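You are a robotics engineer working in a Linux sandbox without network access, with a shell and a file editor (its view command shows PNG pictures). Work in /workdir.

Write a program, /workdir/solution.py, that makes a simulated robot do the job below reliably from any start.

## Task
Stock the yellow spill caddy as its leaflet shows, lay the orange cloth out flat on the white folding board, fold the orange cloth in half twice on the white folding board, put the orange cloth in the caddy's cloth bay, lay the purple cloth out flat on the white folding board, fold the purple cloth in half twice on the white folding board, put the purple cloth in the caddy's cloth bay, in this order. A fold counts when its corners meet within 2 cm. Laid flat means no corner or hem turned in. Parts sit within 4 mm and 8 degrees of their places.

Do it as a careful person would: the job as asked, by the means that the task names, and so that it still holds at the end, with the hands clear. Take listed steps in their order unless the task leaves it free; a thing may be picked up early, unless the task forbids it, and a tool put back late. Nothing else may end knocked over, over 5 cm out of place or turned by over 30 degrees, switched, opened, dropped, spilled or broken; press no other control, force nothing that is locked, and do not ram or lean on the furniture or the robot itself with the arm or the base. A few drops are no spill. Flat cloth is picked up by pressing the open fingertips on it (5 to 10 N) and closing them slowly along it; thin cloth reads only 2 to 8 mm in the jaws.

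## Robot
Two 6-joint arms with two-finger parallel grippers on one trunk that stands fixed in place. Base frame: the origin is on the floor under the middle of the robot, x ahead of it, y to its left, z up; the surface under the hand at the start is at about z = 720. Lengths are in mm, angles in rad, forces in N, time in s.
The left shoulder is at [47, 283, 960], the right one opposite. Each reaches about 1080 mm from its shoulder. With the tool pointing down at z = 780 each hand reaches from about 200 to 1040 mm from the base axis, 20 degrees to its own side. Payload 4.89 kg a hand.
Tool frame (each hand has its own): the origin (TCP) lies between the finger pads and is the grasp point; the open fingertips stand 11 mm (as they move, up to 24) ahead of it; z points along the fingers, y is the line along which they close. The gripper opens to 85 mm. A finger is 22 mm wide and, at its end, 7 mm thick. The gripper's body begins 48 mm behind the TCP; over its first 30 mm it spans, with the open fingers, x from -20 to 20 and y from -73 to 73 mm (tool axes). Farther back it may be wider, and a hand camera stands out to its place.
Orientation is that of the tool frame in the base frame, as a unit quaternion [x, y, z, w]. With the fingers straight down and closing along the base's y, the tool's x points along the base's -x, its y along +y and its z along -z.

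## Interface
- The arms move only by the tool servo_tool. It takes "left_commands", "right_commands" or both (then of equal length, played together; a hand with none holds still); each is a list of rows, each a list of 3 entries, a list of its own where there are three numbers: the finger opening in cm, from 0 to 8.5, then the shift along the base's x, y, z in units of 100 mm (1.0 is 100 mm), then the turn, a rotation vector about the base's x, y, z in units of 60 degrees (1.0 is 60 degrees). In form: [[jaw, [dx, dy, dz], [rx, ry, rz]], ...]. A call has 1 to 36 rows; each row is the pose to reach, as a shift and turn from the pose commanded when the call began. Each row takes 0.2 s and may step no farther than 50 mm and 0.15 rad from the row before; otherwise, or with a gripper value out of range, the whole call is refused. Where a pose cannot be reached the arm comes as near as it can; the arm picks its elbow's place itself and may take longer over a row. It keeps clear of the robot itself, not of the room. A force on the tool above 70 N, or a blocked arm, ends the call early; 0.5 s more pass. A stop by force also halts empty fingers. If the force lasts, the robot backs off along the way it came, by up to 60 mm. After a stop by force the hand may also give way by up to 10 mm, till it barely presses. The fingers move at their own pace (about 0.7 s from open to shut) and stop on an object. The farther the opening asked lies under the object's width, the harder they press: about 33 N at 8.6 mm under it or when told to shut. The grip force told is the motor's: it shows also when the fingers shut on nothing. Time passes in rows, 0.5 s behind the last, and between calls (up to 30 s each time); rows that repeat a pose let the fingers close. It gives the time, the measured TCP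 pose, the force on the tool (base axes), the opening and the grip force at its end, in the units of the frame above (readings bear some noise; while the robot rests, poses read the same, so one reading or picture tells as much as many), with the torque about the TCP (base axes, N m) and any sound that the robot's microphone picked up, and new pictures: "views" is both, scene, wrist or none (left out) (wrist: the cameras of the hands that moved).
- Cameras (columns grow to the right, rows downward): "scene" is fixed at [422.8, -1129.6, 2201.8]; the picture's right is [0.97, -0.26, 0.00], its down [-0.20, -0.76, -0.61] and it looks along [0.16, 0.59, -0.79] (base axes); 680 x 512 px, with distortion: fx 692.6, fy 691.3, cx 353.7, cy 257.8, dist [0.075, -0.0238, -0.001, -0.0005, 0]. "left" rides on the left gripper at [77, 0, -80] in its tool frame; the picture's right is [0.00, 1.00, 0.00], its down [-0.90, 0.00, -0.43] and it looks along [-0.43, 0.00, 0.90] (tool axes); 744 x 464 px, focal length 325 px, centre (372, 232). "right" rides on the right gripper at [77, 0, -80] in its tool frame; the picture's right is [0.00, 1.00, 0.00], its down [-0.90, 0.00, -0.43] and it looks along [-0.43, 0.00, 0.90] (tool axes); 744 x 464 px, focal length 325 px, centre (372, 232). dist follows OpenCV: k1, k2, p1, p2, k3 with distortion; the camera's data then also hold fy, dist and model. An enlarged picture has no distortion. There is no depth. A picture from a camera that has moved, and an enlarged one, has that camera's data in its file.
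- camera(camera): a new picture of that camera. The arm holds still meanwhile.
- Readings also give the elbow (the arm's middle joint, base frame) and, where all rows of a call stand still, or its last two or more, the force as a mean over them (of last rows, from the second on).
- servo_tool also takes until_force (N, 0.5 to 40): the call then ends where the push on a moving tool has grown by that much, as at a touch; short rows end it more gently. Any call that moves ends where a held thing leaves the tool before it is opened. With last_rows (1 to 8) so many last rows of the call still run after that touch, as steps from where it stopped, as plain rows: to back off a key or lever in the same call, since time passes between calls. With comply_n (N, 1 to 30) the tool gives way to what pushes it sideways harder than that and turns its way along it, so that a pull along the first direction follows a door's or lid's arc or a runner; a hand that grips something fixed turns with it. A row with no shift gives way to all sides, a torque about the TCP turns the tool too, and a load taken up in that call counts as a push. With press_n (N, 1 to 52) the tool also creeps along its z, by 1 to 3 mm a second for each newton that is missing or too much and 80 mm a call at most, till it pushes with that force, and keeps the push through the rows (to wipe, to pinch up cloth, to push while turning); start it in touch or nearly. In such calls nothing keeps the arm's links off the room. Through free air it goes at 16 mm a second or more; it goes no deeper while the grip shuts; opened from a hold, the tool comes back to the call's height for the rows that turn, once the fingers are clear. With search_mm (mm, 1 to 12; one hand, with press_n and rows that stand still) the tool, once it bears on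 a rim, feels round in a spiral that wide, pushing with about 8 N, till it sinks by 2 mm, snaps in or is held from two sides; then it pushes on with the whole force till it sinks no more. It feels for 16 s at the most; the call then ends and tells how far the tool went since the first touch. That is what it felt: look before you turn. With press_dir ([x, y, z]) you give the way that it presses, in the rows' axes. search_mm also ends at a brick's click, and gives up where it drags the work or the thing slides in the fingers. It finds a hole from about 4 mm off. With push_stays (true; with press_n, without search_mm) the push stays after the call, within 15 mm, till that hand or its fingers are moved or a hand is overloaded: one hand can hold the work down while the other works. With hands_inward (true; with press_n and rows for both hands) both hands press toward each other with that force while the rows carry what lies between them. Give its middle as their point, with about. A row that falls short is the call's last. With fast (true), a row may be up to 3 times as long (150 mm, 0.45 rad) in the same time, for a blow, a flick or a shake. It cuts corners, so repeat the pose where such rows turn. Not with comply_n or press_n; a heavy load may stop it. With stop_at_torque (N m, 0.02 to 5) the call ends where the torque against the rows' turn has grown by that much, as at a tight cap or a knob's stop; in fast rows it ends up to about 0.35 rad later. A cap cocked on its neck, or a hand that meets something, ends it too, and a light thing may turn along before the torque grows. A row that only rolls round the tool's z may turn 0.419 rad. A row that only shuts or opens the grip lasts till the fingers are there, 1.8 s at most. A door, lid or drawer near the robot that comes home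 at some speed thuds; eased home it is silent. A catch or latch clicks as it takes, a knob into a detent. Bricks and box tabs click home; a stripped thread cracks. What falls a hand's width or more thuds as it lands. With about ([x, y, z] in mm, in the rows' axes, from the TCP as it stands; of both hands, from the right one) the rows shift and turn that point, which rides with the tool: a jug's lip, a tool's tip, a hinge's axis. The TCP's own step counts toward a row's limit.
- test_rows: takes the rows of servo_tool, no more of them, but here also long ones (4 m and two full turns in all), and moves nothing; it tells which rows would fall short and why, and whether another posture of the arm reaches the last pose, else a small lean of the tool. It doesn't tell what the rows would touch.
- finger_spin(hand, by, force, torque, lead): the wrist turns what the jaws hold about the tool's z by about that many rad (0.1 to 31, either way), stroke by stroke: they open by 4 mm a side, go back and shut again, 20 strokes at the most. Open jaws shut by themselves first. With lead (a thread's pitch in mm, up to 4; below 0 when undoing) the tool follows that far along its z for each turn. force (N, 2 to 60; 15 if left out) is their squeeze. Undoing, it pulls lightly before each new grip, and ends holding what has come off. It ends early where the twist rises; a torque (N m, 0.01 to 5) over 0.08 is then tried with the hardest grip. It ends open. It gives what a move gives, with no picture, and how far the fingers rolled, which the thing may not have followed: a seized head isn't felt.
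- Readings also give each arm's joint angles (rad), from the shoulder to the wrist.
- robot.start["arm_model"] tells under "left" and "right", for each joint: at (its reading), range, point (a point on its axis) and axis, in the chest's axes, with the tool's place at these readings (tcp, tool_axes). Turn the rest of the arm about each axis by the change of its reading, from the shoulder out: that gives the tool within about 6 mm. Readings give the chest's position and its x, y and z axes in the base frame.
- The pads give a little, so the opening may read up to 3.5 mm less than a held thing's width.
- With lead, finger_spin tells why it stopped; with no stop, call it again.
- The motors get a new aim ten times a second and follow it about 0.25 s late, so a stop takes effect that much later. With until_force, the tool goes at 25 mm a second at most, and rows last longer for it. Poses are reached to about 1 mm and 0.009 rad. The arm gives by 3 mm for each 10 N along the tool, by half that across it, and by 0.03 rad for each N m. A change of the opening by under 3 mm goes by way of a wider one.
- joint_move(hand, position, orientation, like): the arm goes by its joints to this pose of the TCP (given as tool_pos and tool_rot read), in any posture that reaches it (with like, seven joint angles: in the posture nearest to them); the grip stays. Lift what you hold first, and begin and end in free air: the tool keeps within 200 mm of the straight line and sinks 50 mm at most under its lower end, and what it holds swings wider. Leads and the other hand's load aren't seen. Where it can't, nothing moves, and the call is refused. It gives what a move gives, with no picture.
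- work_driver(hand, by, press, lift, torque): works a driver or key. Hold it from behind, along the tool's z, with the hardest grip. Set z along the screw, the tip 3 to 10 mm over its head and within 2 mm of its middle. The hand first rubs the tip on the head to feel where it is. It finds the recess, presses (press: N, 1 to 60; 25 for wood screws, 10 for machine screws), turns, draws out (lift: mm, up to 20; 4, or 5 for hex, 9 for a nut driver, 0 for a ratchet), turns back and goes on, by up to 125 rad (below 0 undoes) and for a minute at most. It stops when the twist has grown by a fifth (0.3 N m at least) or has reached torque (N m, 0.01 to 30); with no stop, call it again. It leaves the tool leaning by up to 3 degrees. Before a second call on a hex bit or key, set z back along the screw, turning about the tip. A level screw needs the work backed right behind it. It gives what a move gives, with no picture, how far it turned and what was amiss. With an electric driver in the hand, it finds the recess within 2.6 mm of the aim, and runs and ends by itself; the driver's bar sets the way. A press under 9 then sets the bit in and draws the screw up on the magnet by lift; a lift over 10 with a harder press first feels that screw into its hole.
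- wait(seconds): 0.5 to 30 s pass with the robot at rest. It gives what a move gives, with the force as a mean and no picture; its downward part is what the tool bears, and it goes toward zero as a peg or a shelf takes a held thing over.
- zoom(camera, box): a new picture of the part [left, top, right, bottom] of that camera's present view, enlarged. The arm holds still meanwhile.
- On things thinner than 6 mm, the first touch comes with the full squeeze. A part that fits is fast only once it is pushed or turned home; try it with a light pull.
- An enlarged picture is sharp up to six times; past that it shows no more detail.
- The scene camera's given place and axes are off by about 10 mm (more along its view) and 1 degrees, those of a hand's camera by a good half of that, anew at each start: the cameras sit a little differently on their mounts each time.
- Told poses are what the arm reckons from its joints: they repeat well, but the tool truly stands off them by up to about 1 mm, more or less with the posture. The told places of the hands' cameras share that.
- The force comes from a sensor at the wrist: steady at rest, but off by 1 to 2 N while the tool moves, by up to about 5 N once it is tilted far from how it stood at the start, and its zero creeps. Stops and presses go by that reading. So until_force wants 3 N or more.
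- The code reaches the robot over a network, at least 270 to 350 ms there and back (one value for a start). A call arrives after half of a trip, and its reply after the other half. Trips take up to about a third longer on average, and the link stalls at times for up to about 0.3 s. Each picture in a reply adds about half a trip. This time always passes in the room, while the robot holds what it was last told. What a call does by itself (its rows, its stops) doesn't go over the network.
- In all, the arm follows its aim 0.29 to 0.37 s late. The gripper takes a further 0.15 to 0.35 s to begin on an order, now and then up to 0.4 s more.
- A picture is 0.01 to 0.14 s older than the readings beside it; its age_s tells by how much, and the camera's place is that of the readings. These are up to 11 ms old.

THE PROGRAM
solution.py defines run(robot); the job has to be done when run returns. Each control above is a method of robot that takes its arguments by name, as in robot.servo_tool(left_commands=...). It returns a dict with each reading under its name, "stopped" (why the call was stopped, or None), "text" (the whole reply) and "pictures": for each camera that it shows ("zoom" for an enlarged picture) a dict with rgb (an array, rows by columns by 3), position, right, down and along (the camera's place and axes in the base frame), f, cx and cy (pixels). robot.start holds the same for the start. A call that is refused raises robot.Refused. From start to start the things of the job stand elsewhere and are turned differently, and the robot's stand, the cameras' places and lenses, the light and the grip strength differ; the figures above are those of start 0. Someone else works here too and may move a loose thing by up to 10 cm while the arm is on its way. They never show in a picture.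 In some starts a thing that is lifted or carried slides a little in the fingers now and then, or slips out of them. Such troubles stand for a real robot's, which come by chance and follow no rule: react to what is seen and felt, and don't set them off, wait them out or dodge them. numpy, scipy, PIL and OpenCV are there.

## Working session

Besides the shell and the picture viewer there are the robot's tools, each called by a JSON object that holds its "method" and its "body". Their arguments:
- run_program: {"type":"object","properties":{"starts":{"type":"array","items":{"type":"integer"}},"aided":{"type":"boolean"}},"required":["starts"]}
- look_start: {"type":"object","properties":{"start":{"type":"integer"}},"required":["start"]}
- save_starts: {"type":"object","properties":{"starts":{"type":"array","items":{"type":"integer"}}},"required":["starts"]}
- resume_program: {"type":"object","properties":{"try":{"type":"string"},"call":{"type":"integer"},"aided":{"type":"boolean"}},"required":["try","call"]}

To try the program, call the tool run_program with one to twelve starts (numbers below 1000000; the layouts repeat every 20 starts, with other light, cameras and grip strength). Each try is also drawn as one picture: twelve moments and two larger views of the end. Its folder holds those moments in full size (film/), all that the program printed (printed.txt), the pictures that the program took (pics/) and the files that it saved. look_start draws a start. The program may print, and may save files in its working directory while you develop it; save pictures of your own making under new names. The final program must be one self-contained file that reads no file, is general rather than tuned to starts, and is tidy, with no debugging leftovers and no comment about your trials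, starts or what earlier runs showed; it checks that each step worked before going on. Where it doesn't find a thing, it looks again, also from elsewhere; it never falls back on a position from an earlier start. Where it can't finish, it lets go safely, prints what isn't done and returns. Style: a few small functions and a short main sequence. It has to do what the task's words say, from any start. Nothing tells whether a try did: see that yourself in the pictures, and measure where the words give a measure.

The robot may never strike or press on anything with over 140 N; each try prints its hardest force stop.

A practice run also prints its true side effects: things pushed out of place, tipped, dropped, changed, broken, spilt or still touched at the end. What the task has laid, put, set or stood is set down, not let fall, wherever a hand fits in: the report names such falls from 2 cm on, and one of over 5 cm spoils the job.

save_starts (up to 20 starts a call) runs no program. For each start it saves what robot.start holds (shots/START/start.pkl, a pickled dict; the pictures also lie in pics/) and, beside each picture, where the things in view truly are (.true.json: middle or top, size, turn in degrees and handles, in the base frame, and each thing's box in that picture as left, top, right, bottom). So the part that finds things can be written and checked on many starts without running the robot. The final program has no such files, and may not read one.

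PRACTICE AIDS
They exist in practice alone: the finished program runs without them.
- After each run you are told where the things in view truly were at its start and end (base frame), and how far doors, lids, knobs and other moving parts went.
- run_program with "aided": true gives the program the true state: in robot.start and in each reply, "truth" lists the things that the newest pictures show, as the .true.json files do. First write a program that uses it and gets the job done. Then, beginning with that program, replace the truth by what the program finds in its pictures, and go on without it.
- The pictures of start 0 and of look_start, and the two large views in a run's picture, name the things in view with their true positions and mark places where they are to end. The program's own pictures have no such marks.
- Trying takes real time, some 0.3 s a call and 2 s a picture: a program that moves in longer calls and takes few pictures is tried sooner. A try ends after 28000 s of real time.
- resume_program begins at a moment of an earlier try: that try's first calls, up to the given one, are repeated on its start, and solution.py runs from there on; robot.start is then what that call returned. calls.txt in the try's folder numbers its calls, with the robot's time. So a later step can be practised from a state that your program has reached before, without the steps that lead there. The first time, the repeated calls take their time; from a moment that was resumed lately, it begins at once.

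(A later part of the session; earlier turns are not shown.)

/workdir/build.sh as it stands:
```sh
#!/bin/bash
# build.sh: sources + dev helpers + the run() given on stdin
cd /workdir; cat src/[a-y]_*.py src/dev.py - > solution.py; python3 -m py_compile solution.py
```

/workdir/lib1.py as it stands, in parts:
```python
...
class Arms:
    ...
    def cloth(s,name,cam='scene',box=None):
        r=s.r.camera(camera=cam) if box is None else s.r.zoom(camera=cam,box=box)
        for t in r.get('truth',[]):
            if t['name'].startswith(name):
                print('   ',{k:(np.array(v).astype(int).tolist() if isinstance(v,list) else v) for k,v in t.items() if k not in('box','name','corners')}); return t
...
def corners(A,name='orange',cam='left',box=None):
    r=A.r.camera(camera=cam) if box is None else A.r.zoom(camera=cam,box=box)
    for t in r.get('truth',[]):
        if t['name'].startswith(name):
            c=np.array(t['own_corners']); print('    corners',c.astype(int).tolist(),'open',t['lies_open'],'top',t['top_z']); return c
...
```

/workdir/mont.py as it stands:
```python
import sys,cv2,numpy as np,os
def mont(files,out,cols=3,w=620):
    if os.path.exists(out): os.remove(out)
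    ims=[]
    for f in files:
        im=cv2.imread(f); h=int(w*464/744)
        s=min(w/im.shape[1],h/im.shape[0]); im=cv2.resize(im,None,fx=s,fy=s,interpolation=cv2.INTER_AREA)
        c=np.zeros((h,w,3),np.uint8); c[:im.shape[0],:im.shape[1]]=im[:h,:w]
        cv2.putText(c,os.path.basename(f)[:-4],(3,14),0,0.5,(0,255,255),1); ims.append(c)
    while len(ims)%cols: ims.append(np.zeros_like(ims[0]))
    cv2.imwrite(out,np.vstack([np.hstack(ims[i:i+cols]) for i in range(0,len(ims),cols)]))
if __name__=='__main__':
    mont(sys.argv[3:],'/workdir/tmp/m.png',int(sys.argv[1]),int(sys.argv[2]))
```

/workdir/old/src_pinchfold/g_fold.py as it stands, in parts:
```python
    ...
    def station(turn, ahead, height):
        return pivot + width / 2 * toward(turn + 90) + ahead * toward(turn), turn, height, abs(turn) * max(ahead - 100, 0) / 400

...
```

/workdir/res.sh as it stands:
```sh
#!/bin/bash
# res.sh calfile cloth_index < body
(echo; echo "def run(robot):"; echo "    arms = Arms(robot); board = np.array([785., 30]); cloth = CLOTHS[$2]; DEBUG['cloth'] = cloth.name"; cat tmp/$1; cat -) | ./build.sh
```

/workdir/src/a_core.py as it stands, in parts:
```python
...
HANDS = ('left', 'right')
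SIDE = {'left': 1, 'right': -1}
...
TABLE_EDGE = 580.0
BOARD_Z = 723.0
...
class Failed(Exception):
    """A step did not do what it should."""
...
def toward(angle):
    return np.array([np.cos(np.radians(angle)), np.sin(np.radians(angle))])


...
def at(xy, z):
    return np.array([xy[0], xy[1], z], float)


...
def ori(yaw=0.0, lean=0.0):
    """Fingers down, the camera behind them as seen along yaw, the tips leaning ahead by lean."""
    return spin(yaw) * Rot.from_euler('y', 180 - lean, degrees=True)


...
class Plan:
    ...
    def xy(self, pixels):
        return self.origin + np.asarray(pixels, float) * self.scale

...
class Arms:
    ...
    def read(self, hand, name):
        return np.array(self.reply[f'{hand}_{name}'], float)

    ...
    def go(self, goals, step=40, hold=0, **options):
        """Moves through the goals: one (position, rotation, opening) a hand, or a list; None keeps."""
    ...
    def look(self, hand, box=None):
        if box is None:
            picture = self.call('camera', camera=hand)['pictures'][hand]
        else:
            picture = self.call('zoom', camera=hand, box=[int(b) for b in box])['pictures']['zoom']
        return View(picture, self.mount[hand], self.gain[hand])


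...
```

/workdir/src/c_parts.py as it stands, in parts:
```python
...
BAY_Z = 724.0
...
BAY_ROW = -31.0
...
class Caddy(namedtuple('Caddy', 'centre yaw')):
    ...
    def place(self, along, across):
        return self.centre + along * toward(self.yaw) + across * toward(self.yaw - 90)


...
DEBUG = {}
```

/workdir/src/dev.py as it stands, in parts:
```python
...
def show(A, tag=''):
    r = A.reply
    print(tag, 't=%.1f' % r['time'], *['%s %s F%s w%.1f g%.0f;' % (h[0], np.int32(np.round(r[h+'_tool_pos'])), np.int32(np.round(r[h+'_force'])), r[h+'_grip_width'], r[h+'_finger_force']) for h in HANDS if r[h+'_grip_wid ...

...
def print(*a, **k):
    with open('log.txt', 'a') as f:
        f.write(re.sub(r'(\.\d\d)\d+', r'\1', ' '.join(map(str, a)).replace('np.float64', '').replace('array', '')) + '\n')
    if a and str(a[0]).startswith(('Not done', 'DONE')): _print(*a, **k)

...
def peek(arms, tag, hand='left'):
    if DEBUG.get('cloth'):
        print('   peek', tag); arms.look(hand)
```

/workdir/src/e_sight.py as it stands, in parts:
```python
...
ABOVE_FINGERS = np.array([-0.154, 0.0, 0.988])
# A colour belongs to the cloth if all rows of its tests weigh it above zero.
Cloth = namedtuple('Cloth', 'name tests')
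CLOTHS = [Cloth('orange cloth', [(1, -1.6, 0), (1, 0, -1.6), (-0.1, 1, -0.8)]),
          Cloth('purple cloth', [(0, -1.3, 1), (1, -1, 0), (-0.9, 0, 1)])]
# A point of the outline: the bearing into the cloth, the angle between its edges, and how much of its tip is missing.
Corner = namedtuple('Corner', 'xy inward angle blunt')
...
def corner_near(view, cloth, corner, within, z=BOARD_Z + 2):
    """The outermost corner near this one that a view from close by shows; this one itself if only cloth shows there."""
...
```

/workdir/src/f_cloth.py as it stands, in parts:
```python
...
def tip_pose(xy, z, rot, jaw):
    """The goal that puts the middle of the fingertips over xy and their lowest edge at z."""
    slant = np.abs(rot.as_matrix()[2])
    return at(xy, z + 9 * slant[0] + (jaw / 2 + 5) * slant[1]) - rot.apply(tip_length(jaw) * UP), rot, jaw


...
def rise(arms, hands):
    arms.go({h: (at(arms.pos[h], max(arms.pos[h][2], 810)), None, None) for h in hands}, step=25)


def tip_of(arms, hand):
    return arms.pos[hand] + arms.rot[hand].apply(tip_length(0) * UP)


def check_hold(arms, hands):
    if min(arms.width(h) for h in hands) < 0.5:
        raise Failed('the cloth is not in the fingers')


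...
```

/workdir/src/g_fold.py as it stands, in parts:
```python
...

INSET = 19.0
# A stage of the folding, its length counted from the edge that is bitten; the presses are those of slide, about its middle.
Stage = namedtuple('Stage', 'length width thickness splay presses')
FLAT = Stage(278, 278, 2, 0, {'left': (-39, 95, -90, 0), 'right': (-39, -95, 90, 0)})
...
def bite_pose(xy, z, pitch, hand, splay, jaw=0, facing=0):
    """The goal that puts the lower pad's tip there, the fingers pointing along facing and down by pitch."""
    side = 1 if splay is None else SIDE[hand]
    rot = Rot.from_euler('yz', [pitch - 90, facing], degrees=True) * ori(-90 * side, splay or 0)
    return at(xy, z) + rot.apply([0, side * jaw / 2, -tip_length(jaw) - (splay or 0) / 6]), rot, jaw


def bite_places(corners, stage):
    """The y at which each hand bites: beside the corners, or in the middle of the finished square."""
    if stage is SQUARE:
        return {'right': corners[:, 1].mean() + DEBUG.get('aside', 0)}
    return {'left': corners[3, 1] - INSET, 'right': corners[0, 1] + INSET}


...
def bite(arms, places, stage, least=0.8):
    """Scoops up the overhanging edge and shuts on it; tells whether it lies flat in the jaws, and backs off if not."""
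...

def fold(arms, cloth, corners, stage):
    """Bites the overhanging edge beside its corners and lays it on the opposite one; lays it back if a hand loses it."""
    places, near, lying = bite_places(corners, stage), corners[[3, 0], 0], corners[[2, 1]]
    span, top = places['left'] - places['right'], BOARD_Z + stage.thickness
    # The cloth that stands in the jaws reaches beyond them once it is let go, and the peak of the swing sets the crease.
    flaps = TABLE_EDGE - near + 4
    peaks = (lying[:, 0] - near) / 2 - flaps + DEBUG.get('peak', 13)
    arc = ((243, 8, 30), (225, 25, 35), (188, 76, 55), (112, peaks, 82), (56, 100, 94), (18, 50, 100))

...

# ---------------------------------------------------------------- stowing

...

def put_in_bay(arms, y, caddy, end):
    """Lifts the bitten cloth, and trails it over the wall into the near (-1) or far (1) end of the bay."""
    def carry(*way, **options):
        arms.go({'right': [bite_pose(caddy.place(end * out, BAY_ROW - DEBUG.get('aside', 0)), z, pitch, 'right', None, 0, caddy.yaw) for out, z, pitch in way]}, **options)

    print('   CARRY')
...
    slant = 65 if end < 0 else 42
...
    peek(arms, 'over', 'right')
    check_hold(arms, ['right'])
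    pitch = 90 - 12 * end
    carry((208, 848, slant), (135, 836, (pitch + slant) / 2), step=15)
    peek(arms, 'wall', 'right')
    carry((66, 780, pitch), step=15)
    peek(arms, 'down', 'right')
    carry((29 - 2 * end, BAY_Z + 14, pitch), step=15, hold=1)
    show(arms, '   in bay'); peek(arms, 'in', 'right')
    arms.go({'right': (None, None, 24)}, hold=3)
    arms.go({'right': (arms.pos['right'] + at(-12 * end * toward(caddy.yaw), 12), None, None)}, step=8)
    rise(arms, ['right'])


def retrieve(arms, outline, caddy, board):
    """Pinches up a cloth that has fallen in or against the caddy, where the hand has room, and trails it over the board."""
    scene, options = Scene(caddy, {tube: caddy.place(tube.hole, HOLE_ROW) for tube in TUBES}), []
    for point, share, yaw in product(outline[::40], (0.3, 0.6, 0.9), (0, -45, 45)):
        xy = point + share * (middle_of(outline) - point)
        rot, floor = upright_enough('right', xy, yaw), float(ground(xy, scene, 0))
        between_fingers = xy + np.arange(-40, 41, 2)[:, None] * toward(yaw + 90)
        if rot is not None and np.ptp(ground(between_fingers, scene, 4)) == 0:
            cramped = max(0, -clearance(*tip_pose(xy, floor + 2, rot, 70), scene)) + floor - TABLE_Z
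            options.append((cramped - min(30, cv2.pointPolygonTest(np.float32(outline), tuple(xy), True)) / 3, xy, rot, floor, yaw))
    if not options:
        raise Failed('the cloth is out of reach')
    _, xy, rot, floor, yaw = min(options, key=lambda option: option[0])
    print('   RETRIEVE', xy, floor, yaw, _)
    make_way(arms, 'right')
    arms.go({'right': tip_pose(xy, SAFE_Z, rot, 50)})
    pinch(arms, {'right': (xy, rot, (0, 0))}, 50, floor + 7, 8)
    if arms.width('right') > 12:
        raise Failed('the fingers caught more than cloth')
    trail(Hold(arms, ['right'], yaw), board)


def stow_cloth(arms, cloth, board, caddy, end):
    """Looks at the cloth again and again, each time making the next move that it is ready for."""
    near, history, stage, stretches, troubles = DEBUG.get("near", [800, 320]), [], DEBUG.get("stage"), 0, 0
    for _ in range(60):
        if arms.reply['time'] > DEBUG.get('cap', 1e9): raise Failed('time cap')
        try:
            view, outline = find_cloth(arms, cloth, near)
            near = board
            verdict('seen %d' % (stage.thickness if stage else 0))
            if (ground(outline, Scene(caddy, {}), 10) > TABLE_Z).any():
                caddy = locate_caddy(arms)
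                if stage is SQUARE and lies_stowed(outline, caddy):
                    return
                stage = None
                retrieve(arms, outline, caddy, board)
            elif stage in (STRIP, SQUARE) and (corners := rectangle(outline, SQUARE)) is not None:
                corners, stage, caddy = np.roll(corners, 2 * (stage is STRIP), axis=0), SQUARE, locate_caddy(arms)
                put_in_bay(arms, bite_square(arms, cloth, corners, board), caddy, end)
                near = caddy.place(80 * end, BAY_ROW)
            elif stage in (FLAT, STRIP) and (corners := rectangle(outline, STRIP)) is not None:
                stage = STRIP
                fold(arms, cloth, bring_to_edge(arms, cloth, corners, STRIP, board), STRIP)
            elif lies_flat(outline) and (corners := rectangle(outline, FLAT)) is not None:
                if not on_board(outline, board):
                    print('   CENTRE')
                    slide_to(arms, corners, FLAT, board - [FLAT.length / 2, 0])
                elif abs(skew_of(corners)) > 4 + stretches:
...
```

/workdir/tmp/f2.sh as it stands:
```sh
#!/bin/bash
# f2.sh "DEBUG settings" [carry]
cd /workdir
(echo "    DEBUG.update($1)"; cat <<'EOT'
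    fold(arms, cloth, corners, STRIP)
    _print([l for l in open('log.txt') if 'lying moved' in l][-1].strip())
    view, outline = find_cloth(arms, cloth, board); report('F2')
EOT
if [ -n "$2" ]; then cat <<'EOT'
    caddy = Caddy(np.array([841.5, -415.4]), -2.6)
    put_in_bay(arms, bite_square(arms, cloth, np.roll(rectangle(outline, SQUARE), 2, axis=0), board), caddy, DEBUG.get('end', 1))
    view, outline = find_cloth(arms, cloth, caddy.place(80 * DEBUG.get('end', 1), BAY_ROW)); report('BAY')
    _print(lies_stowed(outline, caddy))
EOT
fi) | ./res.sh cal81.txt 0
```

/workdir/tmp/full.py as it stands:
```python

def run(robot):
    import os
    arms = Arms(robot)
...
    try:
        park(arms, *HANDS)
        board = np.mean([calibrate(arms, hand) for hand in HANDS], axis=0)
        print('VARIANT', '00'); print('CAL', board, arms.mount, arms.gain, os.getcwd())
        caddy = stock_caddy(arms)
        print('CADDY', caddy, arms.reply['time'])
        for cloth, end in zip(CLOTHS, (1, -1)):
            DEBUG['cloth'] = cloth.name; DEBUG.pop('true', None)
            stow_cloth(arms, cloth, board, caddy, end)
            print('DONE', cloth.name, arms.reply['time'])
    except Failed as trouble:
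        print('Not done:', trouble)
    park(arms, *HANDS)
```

{"method": "resume_program", "body": {"try": "075_start81", "call": 236, "aided": true}}

```text
start 81: the program ran to its end; ended at 524 s after 13 calls; force stops 0; side effects: none; picture: runs/076_start81/film.png
truly, at the start (base frame, mm): spill caddy middle [842.0, -416.0, 735.0], turned -93.0 degrees; granule shaker middle [929.0, -235.0, 772.0], turned -104.0 degrees; degreaser bottle middle [765.0, -204.0, 767.0], turned -98.0 degrees; glove tube middle [621.0, -204.0, 762.0], turned -89.0 degrees; waste bag tube middle [819.0, -241.0, 762.0], turned -72.0 degrees; test strip tube middle [871.0, -215.0, 755.0], turned -110.0 degrees; bag tie tube middle [671.0, -207.0, 757.0], turned -89.0 degrees; orange cloth middle [704.0, 321.0, 736.0], its own corners [[745.0, 402.0, 721.0], [621.0, 398.0, 721.0], [648.0, 230.0, 724.0], [787.0, 245.0, 747.0]], 34% lying open; white folding board top [785.0, 30.0, 723.0], turned -90.0 degrees; caddy's cloth bay top [844.0, -385.0, 724.0], turned -93.0 degrees; purple cloth middle [919.0, 318.0, 733.0], its own corners [[958.0, 425.0, 732.0], [866.0, 414.0, 721.0], [864.0, 229.0, 721.0], [1009.0, 255.0, 721.0]], 34% lying open
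truly, at the end (base frame, mm): spill caddy middle [842.0, -416.0, 735.0], turned -93.0 degrees; granule shaker middle [969.0, -509.0, 776.0], turned -93.0 degrees; degreaser bottle middle [901.0, -506.0, 771.0], turned -93.0 degrees; glove tube middle [842.0, -503.0, 766.0], turned -90.0 degrees; waste bag tube middle [788.0, -501.0, 766.0], turned -93.0 degrees; test strip tube middle [740.0, -499.0, 759.0], turned -91.0 degrees; bag tie tube middle [697.0, -497.0, 761.0], turned -93.0 degrees; orange cloth middle [777.0, 1.0, 728.0], its own corners [[844.0, -69.0, 724.0], [844.0, -60.0, 728.0], [840.0, -71.0, 730.0], [834.0, -72.0, 733.0]], 28% lying open; white folding board top [785.0, 30.0, 723.0], turned -90.0 degrees; caddy's cloth bay top [844.0, -385.0, 724.0], turned -93.0 degrees; purple cloth middle [919.0, 318.0, 733.0], its own corners [[958.0, 425.0, 732.0], [866.0, 414.0, 721.0], [864.0, 229.0, 721.0], [1009.0, 255.0, 721.0]], 34% lying open
lying moved [-6.8  2.4  1.9 -1.7]
F2 [[844, -69, 724], [844, -60, 728], [840, -71, 730], [834, -72, 733]] max 16.4
```

```bash
cd /workdir && grep "true\|swung\|landed\|bitten" runs/076_start81/log.txt | cut -c1-150; tmp/f2.sh "blend=1, corr=[-3, 5], peak=np.array([18, 21])"
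```

```text
   bitten t=500.3 l [554  85 733] F[-1  5  1] w2.4 g28; r [554 -24 734] F[-2  4  0] w2.8 g28; 
   swung t=505.1 l [811  58 802] F[ 0 -1  0] w2.4 g28; r [801 -52 802] F[0 1 1] w2.4 g28; 
      true [[843, -68, 724], [844, -60, 729], [800, -64, 794], [799, -65, 793]] open 0.27 top 794.0 d [ 9 82 82 79 78  2]
   swung t=508.3 l [821  56 763] F[ 0 -1  0] w2.4 g28; r [820 -53 763] F[0 0 2] w2.4 g28; 
   landed t=508.3 l [821  56 763] F[ 0 -1  0] w2.4 g28; r [820 -53 763] F[0 0 2] w2.4 g28; 
   peek landed
      true [[844, -68, 724], [844, -59, 729], [819, -65, 754], [818, -66, 754]] open 0.27 top 754.0 d [10 39 40 36 37  1]
      true [[844, -69, 724], [844, -60, 728], [840, -71, 730], [834, -72, 733]] open 0.28 top 743.0 d [10  7 14 12 16  7]
```

{"method": "resume_program", "body": {"try": "075_start81", "call": 236, "aided": true}}

```text
start 81: the program ran to its end; ended at 524 s after 13 calls; force stops 0; side effects: none; picture: runs/077_start81/film.png
truly, at the start (base frame, mm): spill caddy middle [842.0, -416.0, 735.0], turned -93.0 degrees; granule shaker middle [929.0, -235.0, 772.0], turned -104.0 degrees; degreaser bottle middle [765.0, -204.0, 767.0], turned -98.0 degrees; glove tube middle [621.0, -204.0, 762.0], turned -89.0 degrees; waste bag tube middle [819.0, -241.0, 762.0], turned -72.0 degrees; test strip tube middle [871.0, -215.0, 755.0], turned -110.0 degrees; bag tie tube middle [671.0, -207.0, 757.0], turned -89.0 degrees; orange cloth middle [704.0, 321.0, 736.0], its own corners [[745.0, 402.0, 721.0], [621.0, 398.0, 721.0], [648.0, 230.0, 724.0], [787.0, 245.0, 747.0]], 34% lying open; white folding board top [785.0, 30.0, 723.0], turned -90.0 degrees; caddy's cloth bay top [844.0, -385.0, 724.0], turned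 -93.0 degrees; purple cloth middle [919.0, 318.0, 733.0], its own corners [[958.0, 425.0, 732.0], [866.0, 414.0, 721.0], [864.0, 229.0, 721.0], [1009.0, 255.0, 721.0]], 34% lying open
truly, at the end (base frame, mm): spill caddy middle [842.0, -416.0, 735.0], turned -93.0 degrees; granule shaker middle [969.0, -509.0, 776.0], turned -93.0 degrees; degreaser bottle middle [901.0, -506.0, 771.0], turned -93.0 degrees; glove tube middle [842.0, -503.0, 766.0], turned -90.0 degrees; waste bag tube middle [788.0, -501.0, 766.0], turned -93.0 degrees; test strip tube middle [740.0, -499.0, 759.0], turned -91.0 degrees; bag tie tube middle [697.0, -497.0, 761.0], turned -93.0 degrees; orange cloth middle [777.0, 3.0, 728.0], its own corners [[843.0, -69.0, 724.0], [844.0, -59.0, 728.0], [843.0, -65.0, 731.0], [834.0, -67.0, 732.0]], 27% lying open; white folding board top [785.0, 30.0, 723.0], turned -90.0 degrees; caddy's cloth bay top [844.0, -385.0, 724.0], turned -93.0 degrees; purple cloth middle [919.0, 318.0, 733.0], its own corners [[958.0, 425.0, 732.0], [866.0, 414.0, 721.0], [864.0, 229.0, 721.0], [1009.0, 255.0, 721.0]], 34% lying open
lying moved [-7.9  2.2  1.1 -1.7]
F2 [[843, -69, 724], [844, -59, 728], [843, -65, 731], [834, -67, 732]] max 13.4
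```

```bash
cd /workdir && python3 - <<'EOF'
p='src/g_fold.py'; s=open(p).read()
def rep(a,b):
    global s
    assert s.count(a)==1,(s.count(a),a)
    s=s.replace(a,b)
rep("pitch = 90 - 12 * end","pitch = DEBUG.get('pitch', 90 - 12 * end)")
rep("at(-12 * end * toward(caddy.yaw), 12)","at(-DEBUG.get('back', 12) * end * toward(caddy.yaw), DEBUG.get('up', 12))")
open(p,'w').write(s)
EOF
tmp/f2.sh "blend=1, corr=[4, 5], peak=np.array([18, 21]), lead=np.array([[0, 0], [6, 0]]), pitch=52, back=28, up=8, aside=18" 1
```

```text
(no output)
```

{"method": "resume_program", "body": {"try": "075_start81", "call": 236, "aided": true}}

```text
start 81: the program ran to its end; ended at 594 s after 42 calls; force stops 0; side effects: none; picture: runs/078_start81/film.png
truly, at the start (base frame, mm): spill caddy middle [842.0, -416.0, 735.0], turned -93.0 degrees; granule shaker middle [929.0, -235.0, 772.0], turned -104.0 degrees; degreaser bottle middle [765.0, -204.0, 767.0], turned -98.0 degrees; glove tube middle [621.0, -204.0, 762.0], turned -89.0 degrees; waste bag tube middle [819.0, -241.0, 762.0], turned -72.0 degrees; test strip tube middle [871.0, -215.0, 755.0], turned -110.0 degrees; bag tie tube middle [671.0, -207.0, 757.0], turned -89.0 degrees; orange cloth middle [704.0, 321.0, 736.0], its own corners [[745.0, 402.0, 721.0], [621.0, 398.0, 721.0], [648.0, 230.0, 724.0], [787.0, 245.0, 747.0]], 34% lying open; white folding board top [785.0, 30.0, 723.0], turned -90.0 degrees; caddy's cloth bay top [844.0, -385.0, 724.0], turned -93.0 degrees; purple cloth middle [919.0, 318.0, 733.0], its own corners [[958.0, 425.0, 732.0], [866.0, 414.0, 721.0], [864.0, 229.0, 721.0], [1009.0, 255.0, 721.0]], 34% lying open
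truly, at the end (base frame, mm): spill caddy middle [842.0, -416.0, 735.0], turned -93.0 degrees; granule shaker middle [969.0, -509.0, 776.0], turned -93.0 degrees; degreaser bottle middle [901.0, -506.0, 771.0], turned -93.0 degrees; glove tube middle [842.0, -503.0, 766.0], turned -90.0 degrees; waste bag tube middle [788.0, -501.0, 766.0], turned -93.0 degrees; test strip tube middle [740.0, -499.0, 759.0], turned -91.0 degrees; bag tie tube middle [697.0, -497.0, 761.0], turned -93.0 degrees; orange cloth middle [924.0, -385.0, 731.0], its own corners [[851.0, -324.0, 725.0], [849.0, -334.0, 729.0], [847.0, -327.0, 733.0], [858.0, -323.0, 734.0]], 27% lying open; white folding board top [785.0, 30.0, 723.0], turned -90.0 degrees; caddy's cloth bay top [844.0, -385.0, 724.0], turned -93.0 degrees; purple cloth middle [919.0, 318.0, 733.0], its own corners [[958.0, 425.0, 732.0], [866.0, 414.0, 721.0], [864.0, 229.0, 721.0], [1009.0, 255.0, 721.0]], 34% lying open
lying moved [-8.   2.4  2.1 -1.8]
F2 [[844, -69, 724], [844, -59, 727], [848, -64, 729], [838, -67, 732]] max 11.2
BAY [[851, -324, 725], [849, -334, 729], [847, -327, 733], [858, -323, 734]] max 15.1
True
```

```bash
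cd /workdir && grep "true\|peek\|bitten\|in bay\|front" $(ls -d runs/* | tail -1)/log.txt | cut -c1-150
```

```text
   bitten t=500.3 l [554  84 733] F[-1  5  1] w2.4 g28; r [554 -25 733] F[-2  5  0] w2.4 g28; 
      true [[843, -68, 724], [844, -59, 729], [806, -64, 793], [805, -64, 791]] open 0.27 top 793.0 d [10 78 77 75 73  2]
   peek landed
      true [[844, -68, 724], [845, -59, 727], [826, -61, 754], [824, -61, 752]] open 0.27 top 754.0 d [10 36 35 33 33  3]
      true [[844, -69, 724], [844, -59, 727], [848, -64, 729], [838, -67, 732]] open 0.28 top 743.0 d [10  8 10  7 11 11]
      true [[563, 97, 716], [562, 88, 721], [558, 93, 722], [568, 97, 727]] open 0.28 top 743.0 d [10  9 12  6 12 12]
   front [562.5 -37.5 703.7 -33.3 699.  108.1 562.5  97.1]
   bitten t=566.1 r [556  52 734] F[-2  4  2] w4.0 g28; 
   peek over
      true [[1034, -341, 886], [1047, -340, 889], [1046, -334, 894], [1056, -332, 892]] open 0.13 top 894.0 d [13 16 25  8 12 10]
   peek wall
      true [[955, -334, 840], [966, -336, 847], [968, -330, 853], [978, -328, 850]] open 0.16 top 853.0 d [13 19 26  9 15 11]
   peek down
      true [[890, -327, 783], [899, -333, 792], [901, -327, 798], [911, -324, 794]] open 0.21 top 798.0 d [14 19 24  9 15 11]
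   in bay t=583.0 r [ 856 -367  757] F[0 3 1] w4.4 g28; 
   peek in
      true [[857, -322, 742], [860, -332, 750], [862, -326, 757], [870, -323, 752]] open 0.26 top 757.0 d [13 16 16  9 14 10]
      true [[851, -324, 725], [849, -334, 729], [847, -327, 733], [858, -323, 734]] open 0.27 top 750.0 d [11  9 11  8 15 12]
```

```bash
cd /workdir && python3 mont.py 3 600 runs/076_start81/pics/*zoom.png runs/077_start81/pics/*zoom.png runs/078_start81/pics/*zoom.png $(ls runs/075_start81/pics/*zoom.png | sed -n 10p) >/dev/null; ls -t tmp/*.png | head -2
```

```text
tmp/m.png
tmp/m2.png
```

View /workdir/tmp/m.png

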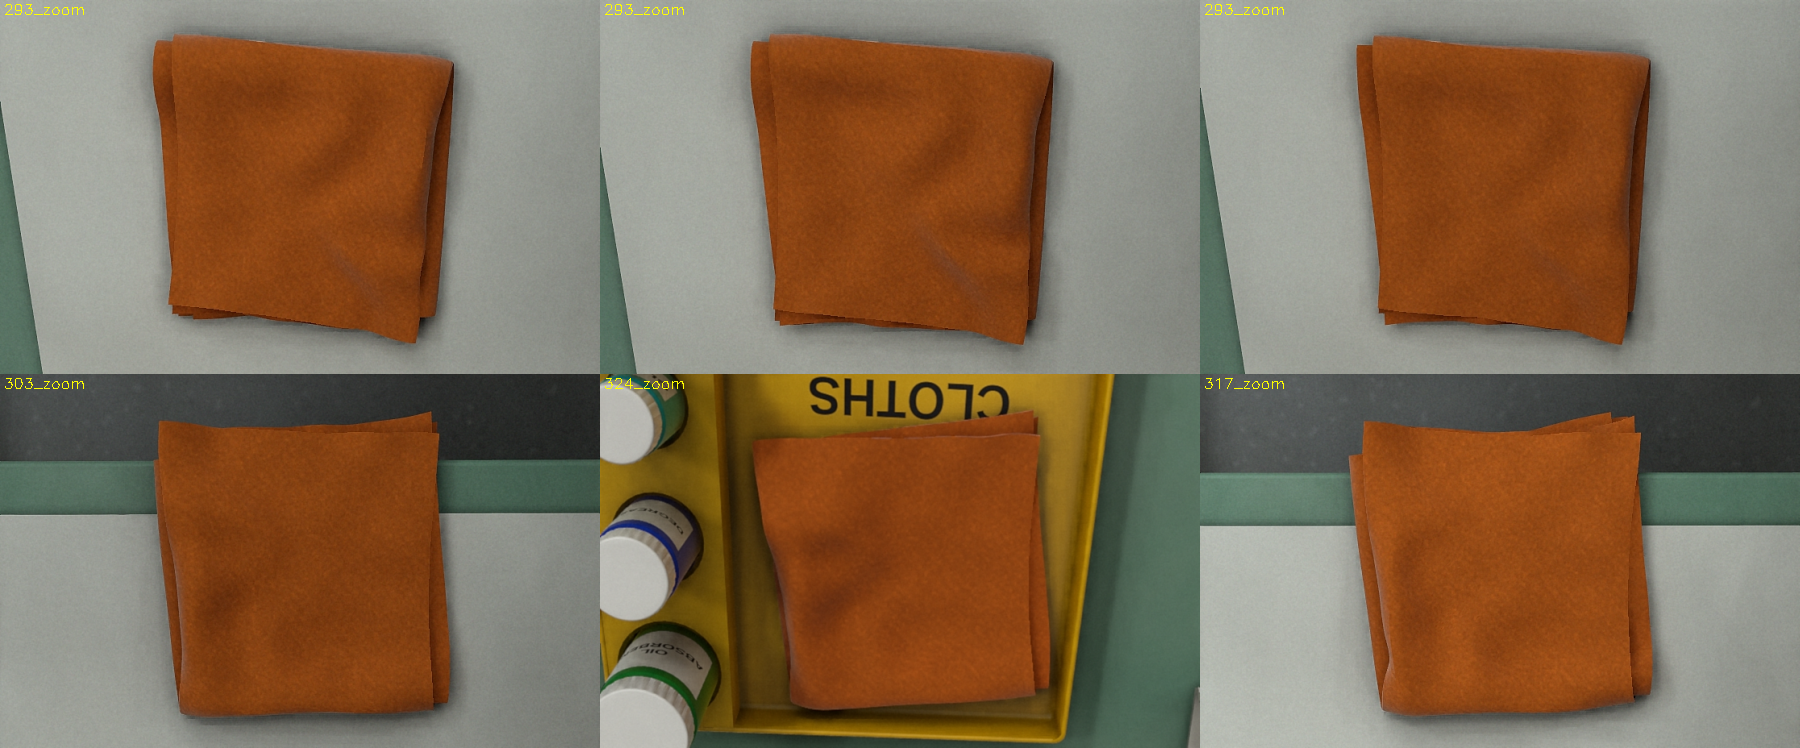

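```bash
cd /workdir && python3 - <<'EOF'
p='src/g_fold.py'; s=open(p).read()
a=s.index('def fold(arms'); b=s.index('# ---------------------------------------------------------------- stowing')
new='''def aim_off(cloth, stage, slant):
    """How far beside the lying corners, left and right, the hands aim, so that the corners meet once the cloth is let go.

    The inner layer gains on the outer one in the second fold, and a strip whose far end lies aside by slant springs back.
    """
    if stage is FLAT:
        return np.array([[0, 2.5 + cloth.end]] * 2)
    return np.array([[0, -0.13], [-0.4, -0.13]]) * np.clip(slant, -30, 15) + [1.5 * cloth.end - 7.5, -1]


def fold(arms, cloth, corners, stage):
    """Bites the overhanging edge beside its corners and lays it on the opposite one; lays it back if a hand loses it."""
    places, near, lying = bite_places(corners, stage), corners[[3, 0], 0], corners[[2, 1]]
    starts, top = np.array([places[h] for h in HANDS]), BOARD_Z + stage.thickness
    aim = aim_off(cloth, stage, lying[:, 1].mean() - starts.mean())
    # The cloth that stands in the jaws reaches beyond them once it is let go, and the peak of the swing sets the crease.
    flaps = TABLE_EDGE - near + 4
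    peaks = (lying[:, 0] + aim[:, 0] - near) / 2 - flaps + (13 if stage is FLAT else 18)
    arc = ((243, 8, 30), (225, 25, 35), (188, 76, 55), (112, peaks, 82), (56, 100, 94), (18, 50, 100))

    def landings_on(targets):
        return aim + np.c_[targets[:, 0] - flaps, targets[:, 1].mean() + starts - starts.mean()]

    def swing(way, step):
        arms.go({h: [bite_pose(landings[i] - back * np.array([1, (landings[i, 1] - starts[i]) / arc[0][0]]),
                               top + np.resize(z, 2)[i], pitch, h, stage.splay) for back, z, pitch in way]
                 for i, h in enumerate(HANDS)}, step=step, hold=1)
        show(arms, '   swung')

    landings = landings_on(lying)
    if not bite(arms, places, stage):
        raise Failed(f'the edge of the {cloth.name} was missed or crumpled')
    print('   PEAK', peaks, 'flaps', flaps, 'aim', aim.ravel())
    try:
        swing(arc[1:], 22)
        check_hold(arms, HANDS)
        seen = np.array([corner_near(arms.look(h), cloth, Corner(xy, -135 * SIDE[h], 90, 0), 35, top).xy for h, xy in zip(HANDS, lying)])
        landings = landings_on(seen)
        print('   lying moved', (seen - lying).ravel())
        swing([(3, 28, 102), (0, 10, 102)], 14)
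        show(arms, '   landed')
        peek(arms, 'landed')
    except Failed:
        short = np.mean([xy[0] - tip_of(arms, h)[0] for h, xy in zip(HANDS, landings)])
        if short > 6:
            swing([station for station in arc[::-1] if station[0] >= min(short, arc[0][0])], 22)
            arms.go({h: [(None, None, 20), (arms.pos[h] + [-40, 0, 0], None, None), (arms.pos[h] + [-50, 0, 40], None, None)] for h in HANDS}, step=10)
            raise
    arms.go({h: (None, None, 24) for h in HANDS}, hold=3)
    arms.go({h: [tip_pose(xy + [ahead, 0], top + stage.thickness + up, ori(-90 * SIDE[h], stage.splay), 24)
                 for ahead, up in ((8, 4), (36, 4), (40, 70))] for h, xy in zip(HANDS, landings)}, step=14)
    print('   FOLDED')


'''
s=s[:a]+new+s[b:]
def rep(a,b):
    global s
    assert s.count(a)==1,(s.count(a),a)
    s=s.replace(a,b)
a=s.index('def put_in_bay('); b=s.index('def retrieve(')
s=s[:a]+'''def put_in_bay(arms, y, caddy, end):
    """Lifts the bitten cloth, and trails it over the wall into the near (-1) or far (1) end of the bay."""
    def carry(*way, jaw=0, **options):
        arms.go({'right': [bite_pose(caddy.place(end * out, BAY_ROW - ASIDE), z, pitch, 'right', None, 0, caddy.yaw)[:2] + (jaw,)
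                           for out, z, pitch in way]}, **options)

    print('   CARRY')
    arms.go({'right': [bite_pose([TABLE_EDGE + x, y], z, pitch, 'right', None) for x, z, pitch in ((4, 750, 35), (45, 820, 55), (85, 878, 65))]}, step=25)
    slant, pitch, out = (42, 52, 25) if end > 0 else (65, 102, 38)
    carry((60, 878, slant), (215, 878, slant), step=30, hold=2)
    peek(arms, 'over', 'right')
    check_hold(arms, ['right'])
    carry((208, 848, slant), (135, 836, (pitch + slant) / 2), step=15)
    peek(arms, 'wall', 'right')
    carry((out + 37, 780, pitch), step=15)
    peek(arms, 'down', 'right')
    carry((out, BAY_Z + 14, pitch), step=15, hold=1)
    show(arms, '   in bay'); peek(arms, 'in', 'right')
    arms.go({'right': (None, None, 24)}, hold=3)
    carry((out - 22, BAY_Z + 18, pitch), (out - 30, BAY_Z + 30, pitch), jaw=24, step=8)
    rise(arms, ['right'])


'''+s[b:]
rep("corners[:, 1].mean() + DEBUG.get('aside', 0)}","corners[:, 1].mean() + ASIDE}")
rep("INSET = 19.0\n","INSET = 19.0\nASIDE = 24.0\n")
rep("beside the corners, or in the middle of the finished square","beside the corners, or a little toward them from the middle of the finished square")
rep("def stow_cloth(arms, cloth, board, caddy, end):","def stow_cloth(arms, cloth, board, caddy):")
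rep("board), caddy, end)","board), caddy, cloth.end)")
rep("caddy.place(80 * end, BAY_ROW)","caddy.place(80 * cloth.end, BAY_ROW)")
open(p,'w').write(s)
p='src/e_sight.py'; s=open(p).read()
rep("weigh it above zero.","weigh it above zero; end is its half of the bay, far (1) or near (-1).")
rep("'name tests')","'name tests end')")
rep("(-0.1, 1, -0.8)]),","(-0.1, 1, -0.8)], 1),")
rep("(-0.9, 0, 1)])]","(-0.9, 0, 1)], -1)]")
open(p,'w').write(s)
p='tmp/full.py'; s=open(p).read()
rep("for cloth, end in zip(CLOTHS, (1, -1)):","for cloth in CLOTHS:")
rep("caddy, end)","caddy)")
open(p,'w').write(s)
p='tmp/f2.sh'; s=open(p).read()
rep("    fold(arms, cloth","    cloth = cloth._replace(end=DEBUG.get('end', 1))\n    fold(arms, cloth")
open(p,'w').write(s)
EOF
./build.sh < tmp/full.py && python3 smoke.py | cut -c1-400; tmp/f2.sh "end=-1" 1
```

```text
DONE orange cloth 274.2
DONE purple cloth 401.9999999999999
smoke ok 406 [('left', 'go', 'pinch_corners', 'stretch', (850, 0, 850)), ('right', 'go', 'go', 'stretch', (650, 50, 1100)), ('right', 'go', 'go', 'stretch', (650, 100, 1100)), ('right', 'go', 'go', 'stretch', (700, 50, 1050)), ('right', 'go', 'go', 'stretch', (700, 50, 1100)), ('right', 'go', 'pinch_corners', 'stretch', (850, -100, 850)), ('right', 'go', 'pinch_corners', 'stretch', (900, -100, 800
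```

{"method": "resume_program", "body": {"try": "075_start81", "call": 236, "aided": true}}

```text
start 81: the program ran to its end; ended at 595 s after 42 calls; force stops 0; side effects: none; picture: runs/079_start81/film.png
truly, at the start (base frame, mm): spill caddy middle [842.0, -416.0, 735.0], turned -93.0 degrees; granule shaker middle [929.0, -235.0, 772.0], turned -104.0 degrees; degreaser bottle middle [765.0, -204.0, 767.0], turned -98.0 degrees; glove tube middle [621.0, -204.0, 762.0], turned -89.0 degrees; waste bag tube middle [819.0, -241.0, 762.0], turned -72.0 degrees; test strip tube middle [871.0, -215.0, 755.0], turned -110.0 degrees; bag tie tube middle [671.0, -207.0, 757.0], turned -89.0 degrees; orange cloth middle [704.0, 321.0, 736.0], its own corners [[745.0, 402.0, 721.0], [621.0, 398.0, 721.0], [648.0, 230.0, 724.0], [787.0, 245.0, 747.0]], 34% lying open; white folding board top [785.0, 30.0, 723.0], turned -90.0 degrees; caddy's cloth bay top [844.0, -385.0, 724.0], turned -93.0 degrees; purple cloth middle [919.0, 318.0, 733.0], its own corners [[958.0, 425.0, 732.0], [866.0, 414.0, 721.0], [864.0, 229.0, 721.0], [1009.0, 255.0, 721.0]], 34% lying open
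truly, at the end (base frame, mm): spill caddy middle [842.0, -416.0, 735.0], turned -93.0 degrees; granule shaker middle [969.0, -509.0, 776.0], turned -93.0 degrees; degreaser bottle middle [901.0, -506.0, 771.0], turned -93.0 degrees; glove tube middle [842.0, -503.0, 766.0], turned -90.0 degrees; waste bag tube middle [788.0, -501.0, 766.0], turned -93.0 degrees; test strip tube middle [740.0, -499.0, 759.0], turned -91.0 degrees; bag tie tube middle [697.0, -497.0, 761.0], turned -93.0 degrees; orange cloth middle [763.0, -378.0, 729.0], its own corners [[831.0, -317.0, 744.0], [836.0, -326.0, 730.0], [839.0, -320.0, 727.0], [832.0, -316.0, 725.0]], 27% lying open; white folding board top [785.0, 30.0, 723.0], turned -90.0 degrees; caddy's cloth bay top [844.0, -385.0, 724.0], turned -93.0 degrees; purple cloth middle [919.0, 318.0, 733.0], its own corners [[958.0, 425.0, 732.0], [866.0, 414.0, 721.0], [864.0, 229.0, 721.0], [1009.0, 255.0, 721.0]], 34% lying open
lying moved [-8.6  2.6  3.2 -1.3]
F2 [[849, -65, 724], [849, -56, 727], [850, -61, 731], [841, -63, 732]] max 11.7
BAY [[831, -317, 744], [836, -326, 730], [839, -320, 727], [832, -316, 725]] max 19.1
True
```

```bash
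cd /workdir && d=$(ls -d runs/* | tail -1); grep "true\|peek\|bitten\|in bay\|front\|PEAK" $d/log.txt | cut -c1-150; python3 mont.py 3 600 $d/pics/*zoom.png > /dev/null
```

```text
   bitten t=500.3 l [553  85 734] F[-1  5  0] w2.4 g28; r [554 -25 734] F[-3  4  0] w2.4 g27; 
   PEAK [134.1 134.9] flaps [22.4 24.1] aim [-9.   2.8  2.6  2.8]
      true [[844, -68, 724], [845, -59, 729], [803, -62, 793], [802, -62, 791]] open 0.27 top 793.0 d [10 80 79 77 76  2]
   peek landed
      true [[846, -66, 724], [847, -56, 727], [825, -63, 754], [824, -63, 752]] open 0.26 top 754.0 d [10 37 36 36 35  2]
      true [[849, -65, 724], [849, -56, 727], [850, -61, 731], [841, -63, 732]] open 0.28 top 744.0 d [ 9  8 11  6 12  9]
      true [[563, 103, 715], [561, 93, 719], [560, 98, 723], [569, 100, 727]] open 0.27 top 744.0 d [11 10 14  6 13 10]
   front [560.3 -36.1 691.2 -41.2 698.5 102.3 560.3 102.7]
   bitten t=566.1 r [555  56 734] F[-2  4  2] w4.4 g28; 
   peek over
      true [[610, -310, 892], [622, -314, 892], [626, -309, 895], [634, -308, 890]] open 0.11 top 895.0 d [13 16 24  7 14  9]
   peek wall
      true [[697, -310, 854], [707, -318, 853], [712, -313, 854], [718, -312, 847]] open 0.13 top 855.0 d [13 15 22  7 14  9]
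   peek down
      true [[765, -312, 799], [773, -320, 796], [779, -316, 796], [783, -315, 788]] open 0.19 top 799.0 d [12 15 21  7 14  9]
   in bay t=583.3 r [ 811 -359  762] F[0 0 1] w4.4 g28; 
   peek in
      true [[801, -316, 760], [810, -322, 754], [818, -318, 753], [820, -316, 744]] open 0.24 top 768.0 d [12 18 25  9 15  9]
      true [[831, -317, 744], [836, -326, 730], [839, -320, 727], [832, -316, 725]] open 0.27 top 751.0 d [17 19 19  7 12  8]
```

View /workdir/tmp/m.png

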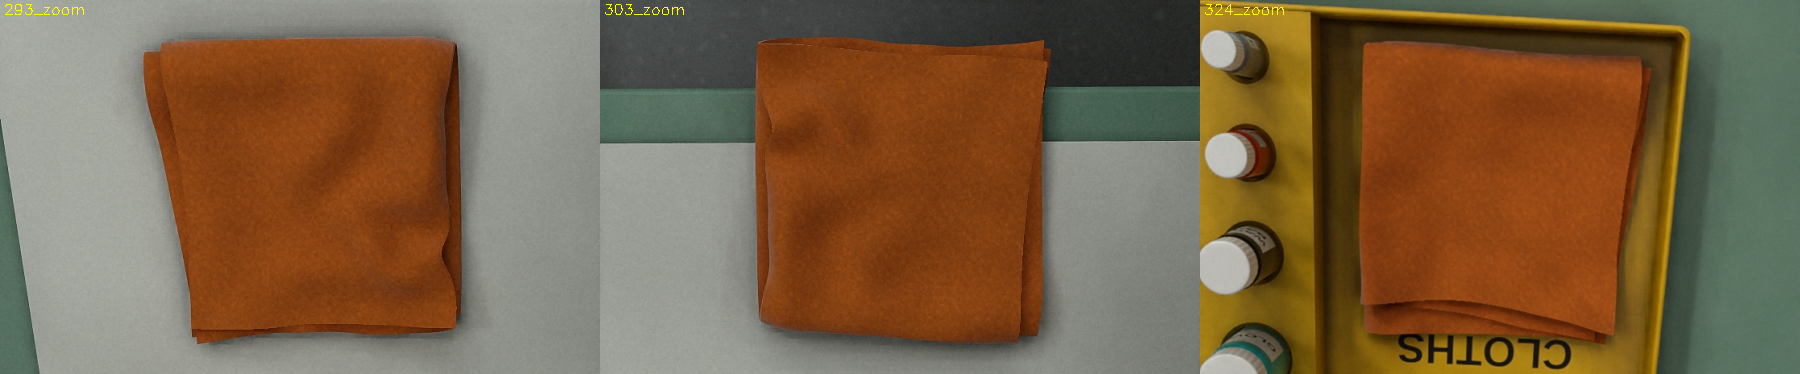

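```bash
cd /workdir && ls -la src tmp/full.py tmp/f2.sh && wc -l src/*.py && cat tmp/full.py && cat tmp/f2.sh && cat build.sh
```

```text
-rwxr-xr-x 1 agent agent  725 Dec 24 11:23 tmp/f2.sh
-rw-r--r-- 1 agent agent  655 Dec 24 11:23 tmp/full.py

src:
total 100
drwxr-xr-x  2 agent agent  4096 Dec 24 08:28 .
drwxr-xr-x 10 agent agent  4096 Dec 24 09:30 ..
-rw-r--r--  1 agent agent 10816 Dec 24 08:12 a_core.py
-rw-r--r--  1 agent agent  3408 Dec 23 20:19 b_calib.py
-rw-r--r--  1 agent agent 10366 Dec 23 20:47 c_parts.py
-rw-r--r--  1 agent agent 15617 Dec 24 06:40 d_stock.py
-rw-r--r--  1 agent agent  1756 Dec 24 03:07 dev.py
-rw-r--r--  1 agent agent  6372 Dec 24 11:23 e_sight.py
-rw-r--r--  1 agent agent 16468 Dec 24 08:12 f_cloth.py
-rw-r--r--  1 agent agent 14780 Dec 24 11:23 g_fold.py
  260 src/a_core.py
   67 src/b_calib.py
  208 src/c_parts.py
  287 src/d_stock.py
   36 src/dev.py
  118 src/e_sight.py
  320 src/f_cloth.py
  277 src/g_fold.py
 1573 total

def run(robot):
    import os
    arms = Arms(robot)
    DEBUG.update(cap=1600)
    try:
        park(arms, *HANDS)
        board = np.mean([calibrate(arms, hand) for hand in HANDS], axis=0)
        print('VARIANT', '00'); print('CAL', board, arms.mount, arms.gain, os.getcwd())
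        caddy = stock_caddy(arms)
        print('CADDY', caddy, arms.reply['time'])
        for cloth in CLOTHS:
            DEBUG['cloth'] = cloth.name; DEBUG.pop('true', None)
            stow_cloth(arms, cloth, board, caddy)
            print('DONE', cloth.name, arms.reply['time'])
    except Failed as trouble:
        print('Not done:', trouble)
    park(arms, *HANDS)
#!/bin/bash
# f2.sh "DEBUG settings" [carry]
cd /workdir
(echo "    DEBUG.update($1)"; cat <<'EOT'
    cloth = cloth._replace(end=DEBUG.get('end', 1))
    fold(arms, cloth, corners, STRIP)
    _print([l for l in open('log.txt') if 'lying moved' in l][-1].strip())
    view, outline = find_cloth(arms, cloth, board); report('F2')
EOT
if [ -n "$2" ]; then cat <<'EOT'
    caddy = Caddy(np.array([841.5, -415.4]), -2.6)
    put_in_bay(arms, bite_square(arms, cloth, np.roll(rectangle(outline, SQUARE), 2, axis=0), board), caddy, DEBUG.get('end', 1))
    view, outline = find_cloth(arms, cloth, caddy.place(80 * DEBUG.get('end', 1), BAY_ROW)); report('BAY')
    _print(lies_stowed(outline, caddy))
EOT
fi) | ./res.sh cal81.txt 0
#!/bin/bash
# build.sh: sources + dev helpers + the run() given on stdin
cd /workdir; cat src/[a-y]_*.py src/dev.py - > solution.py; python3 -m py_compile solution.py
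```

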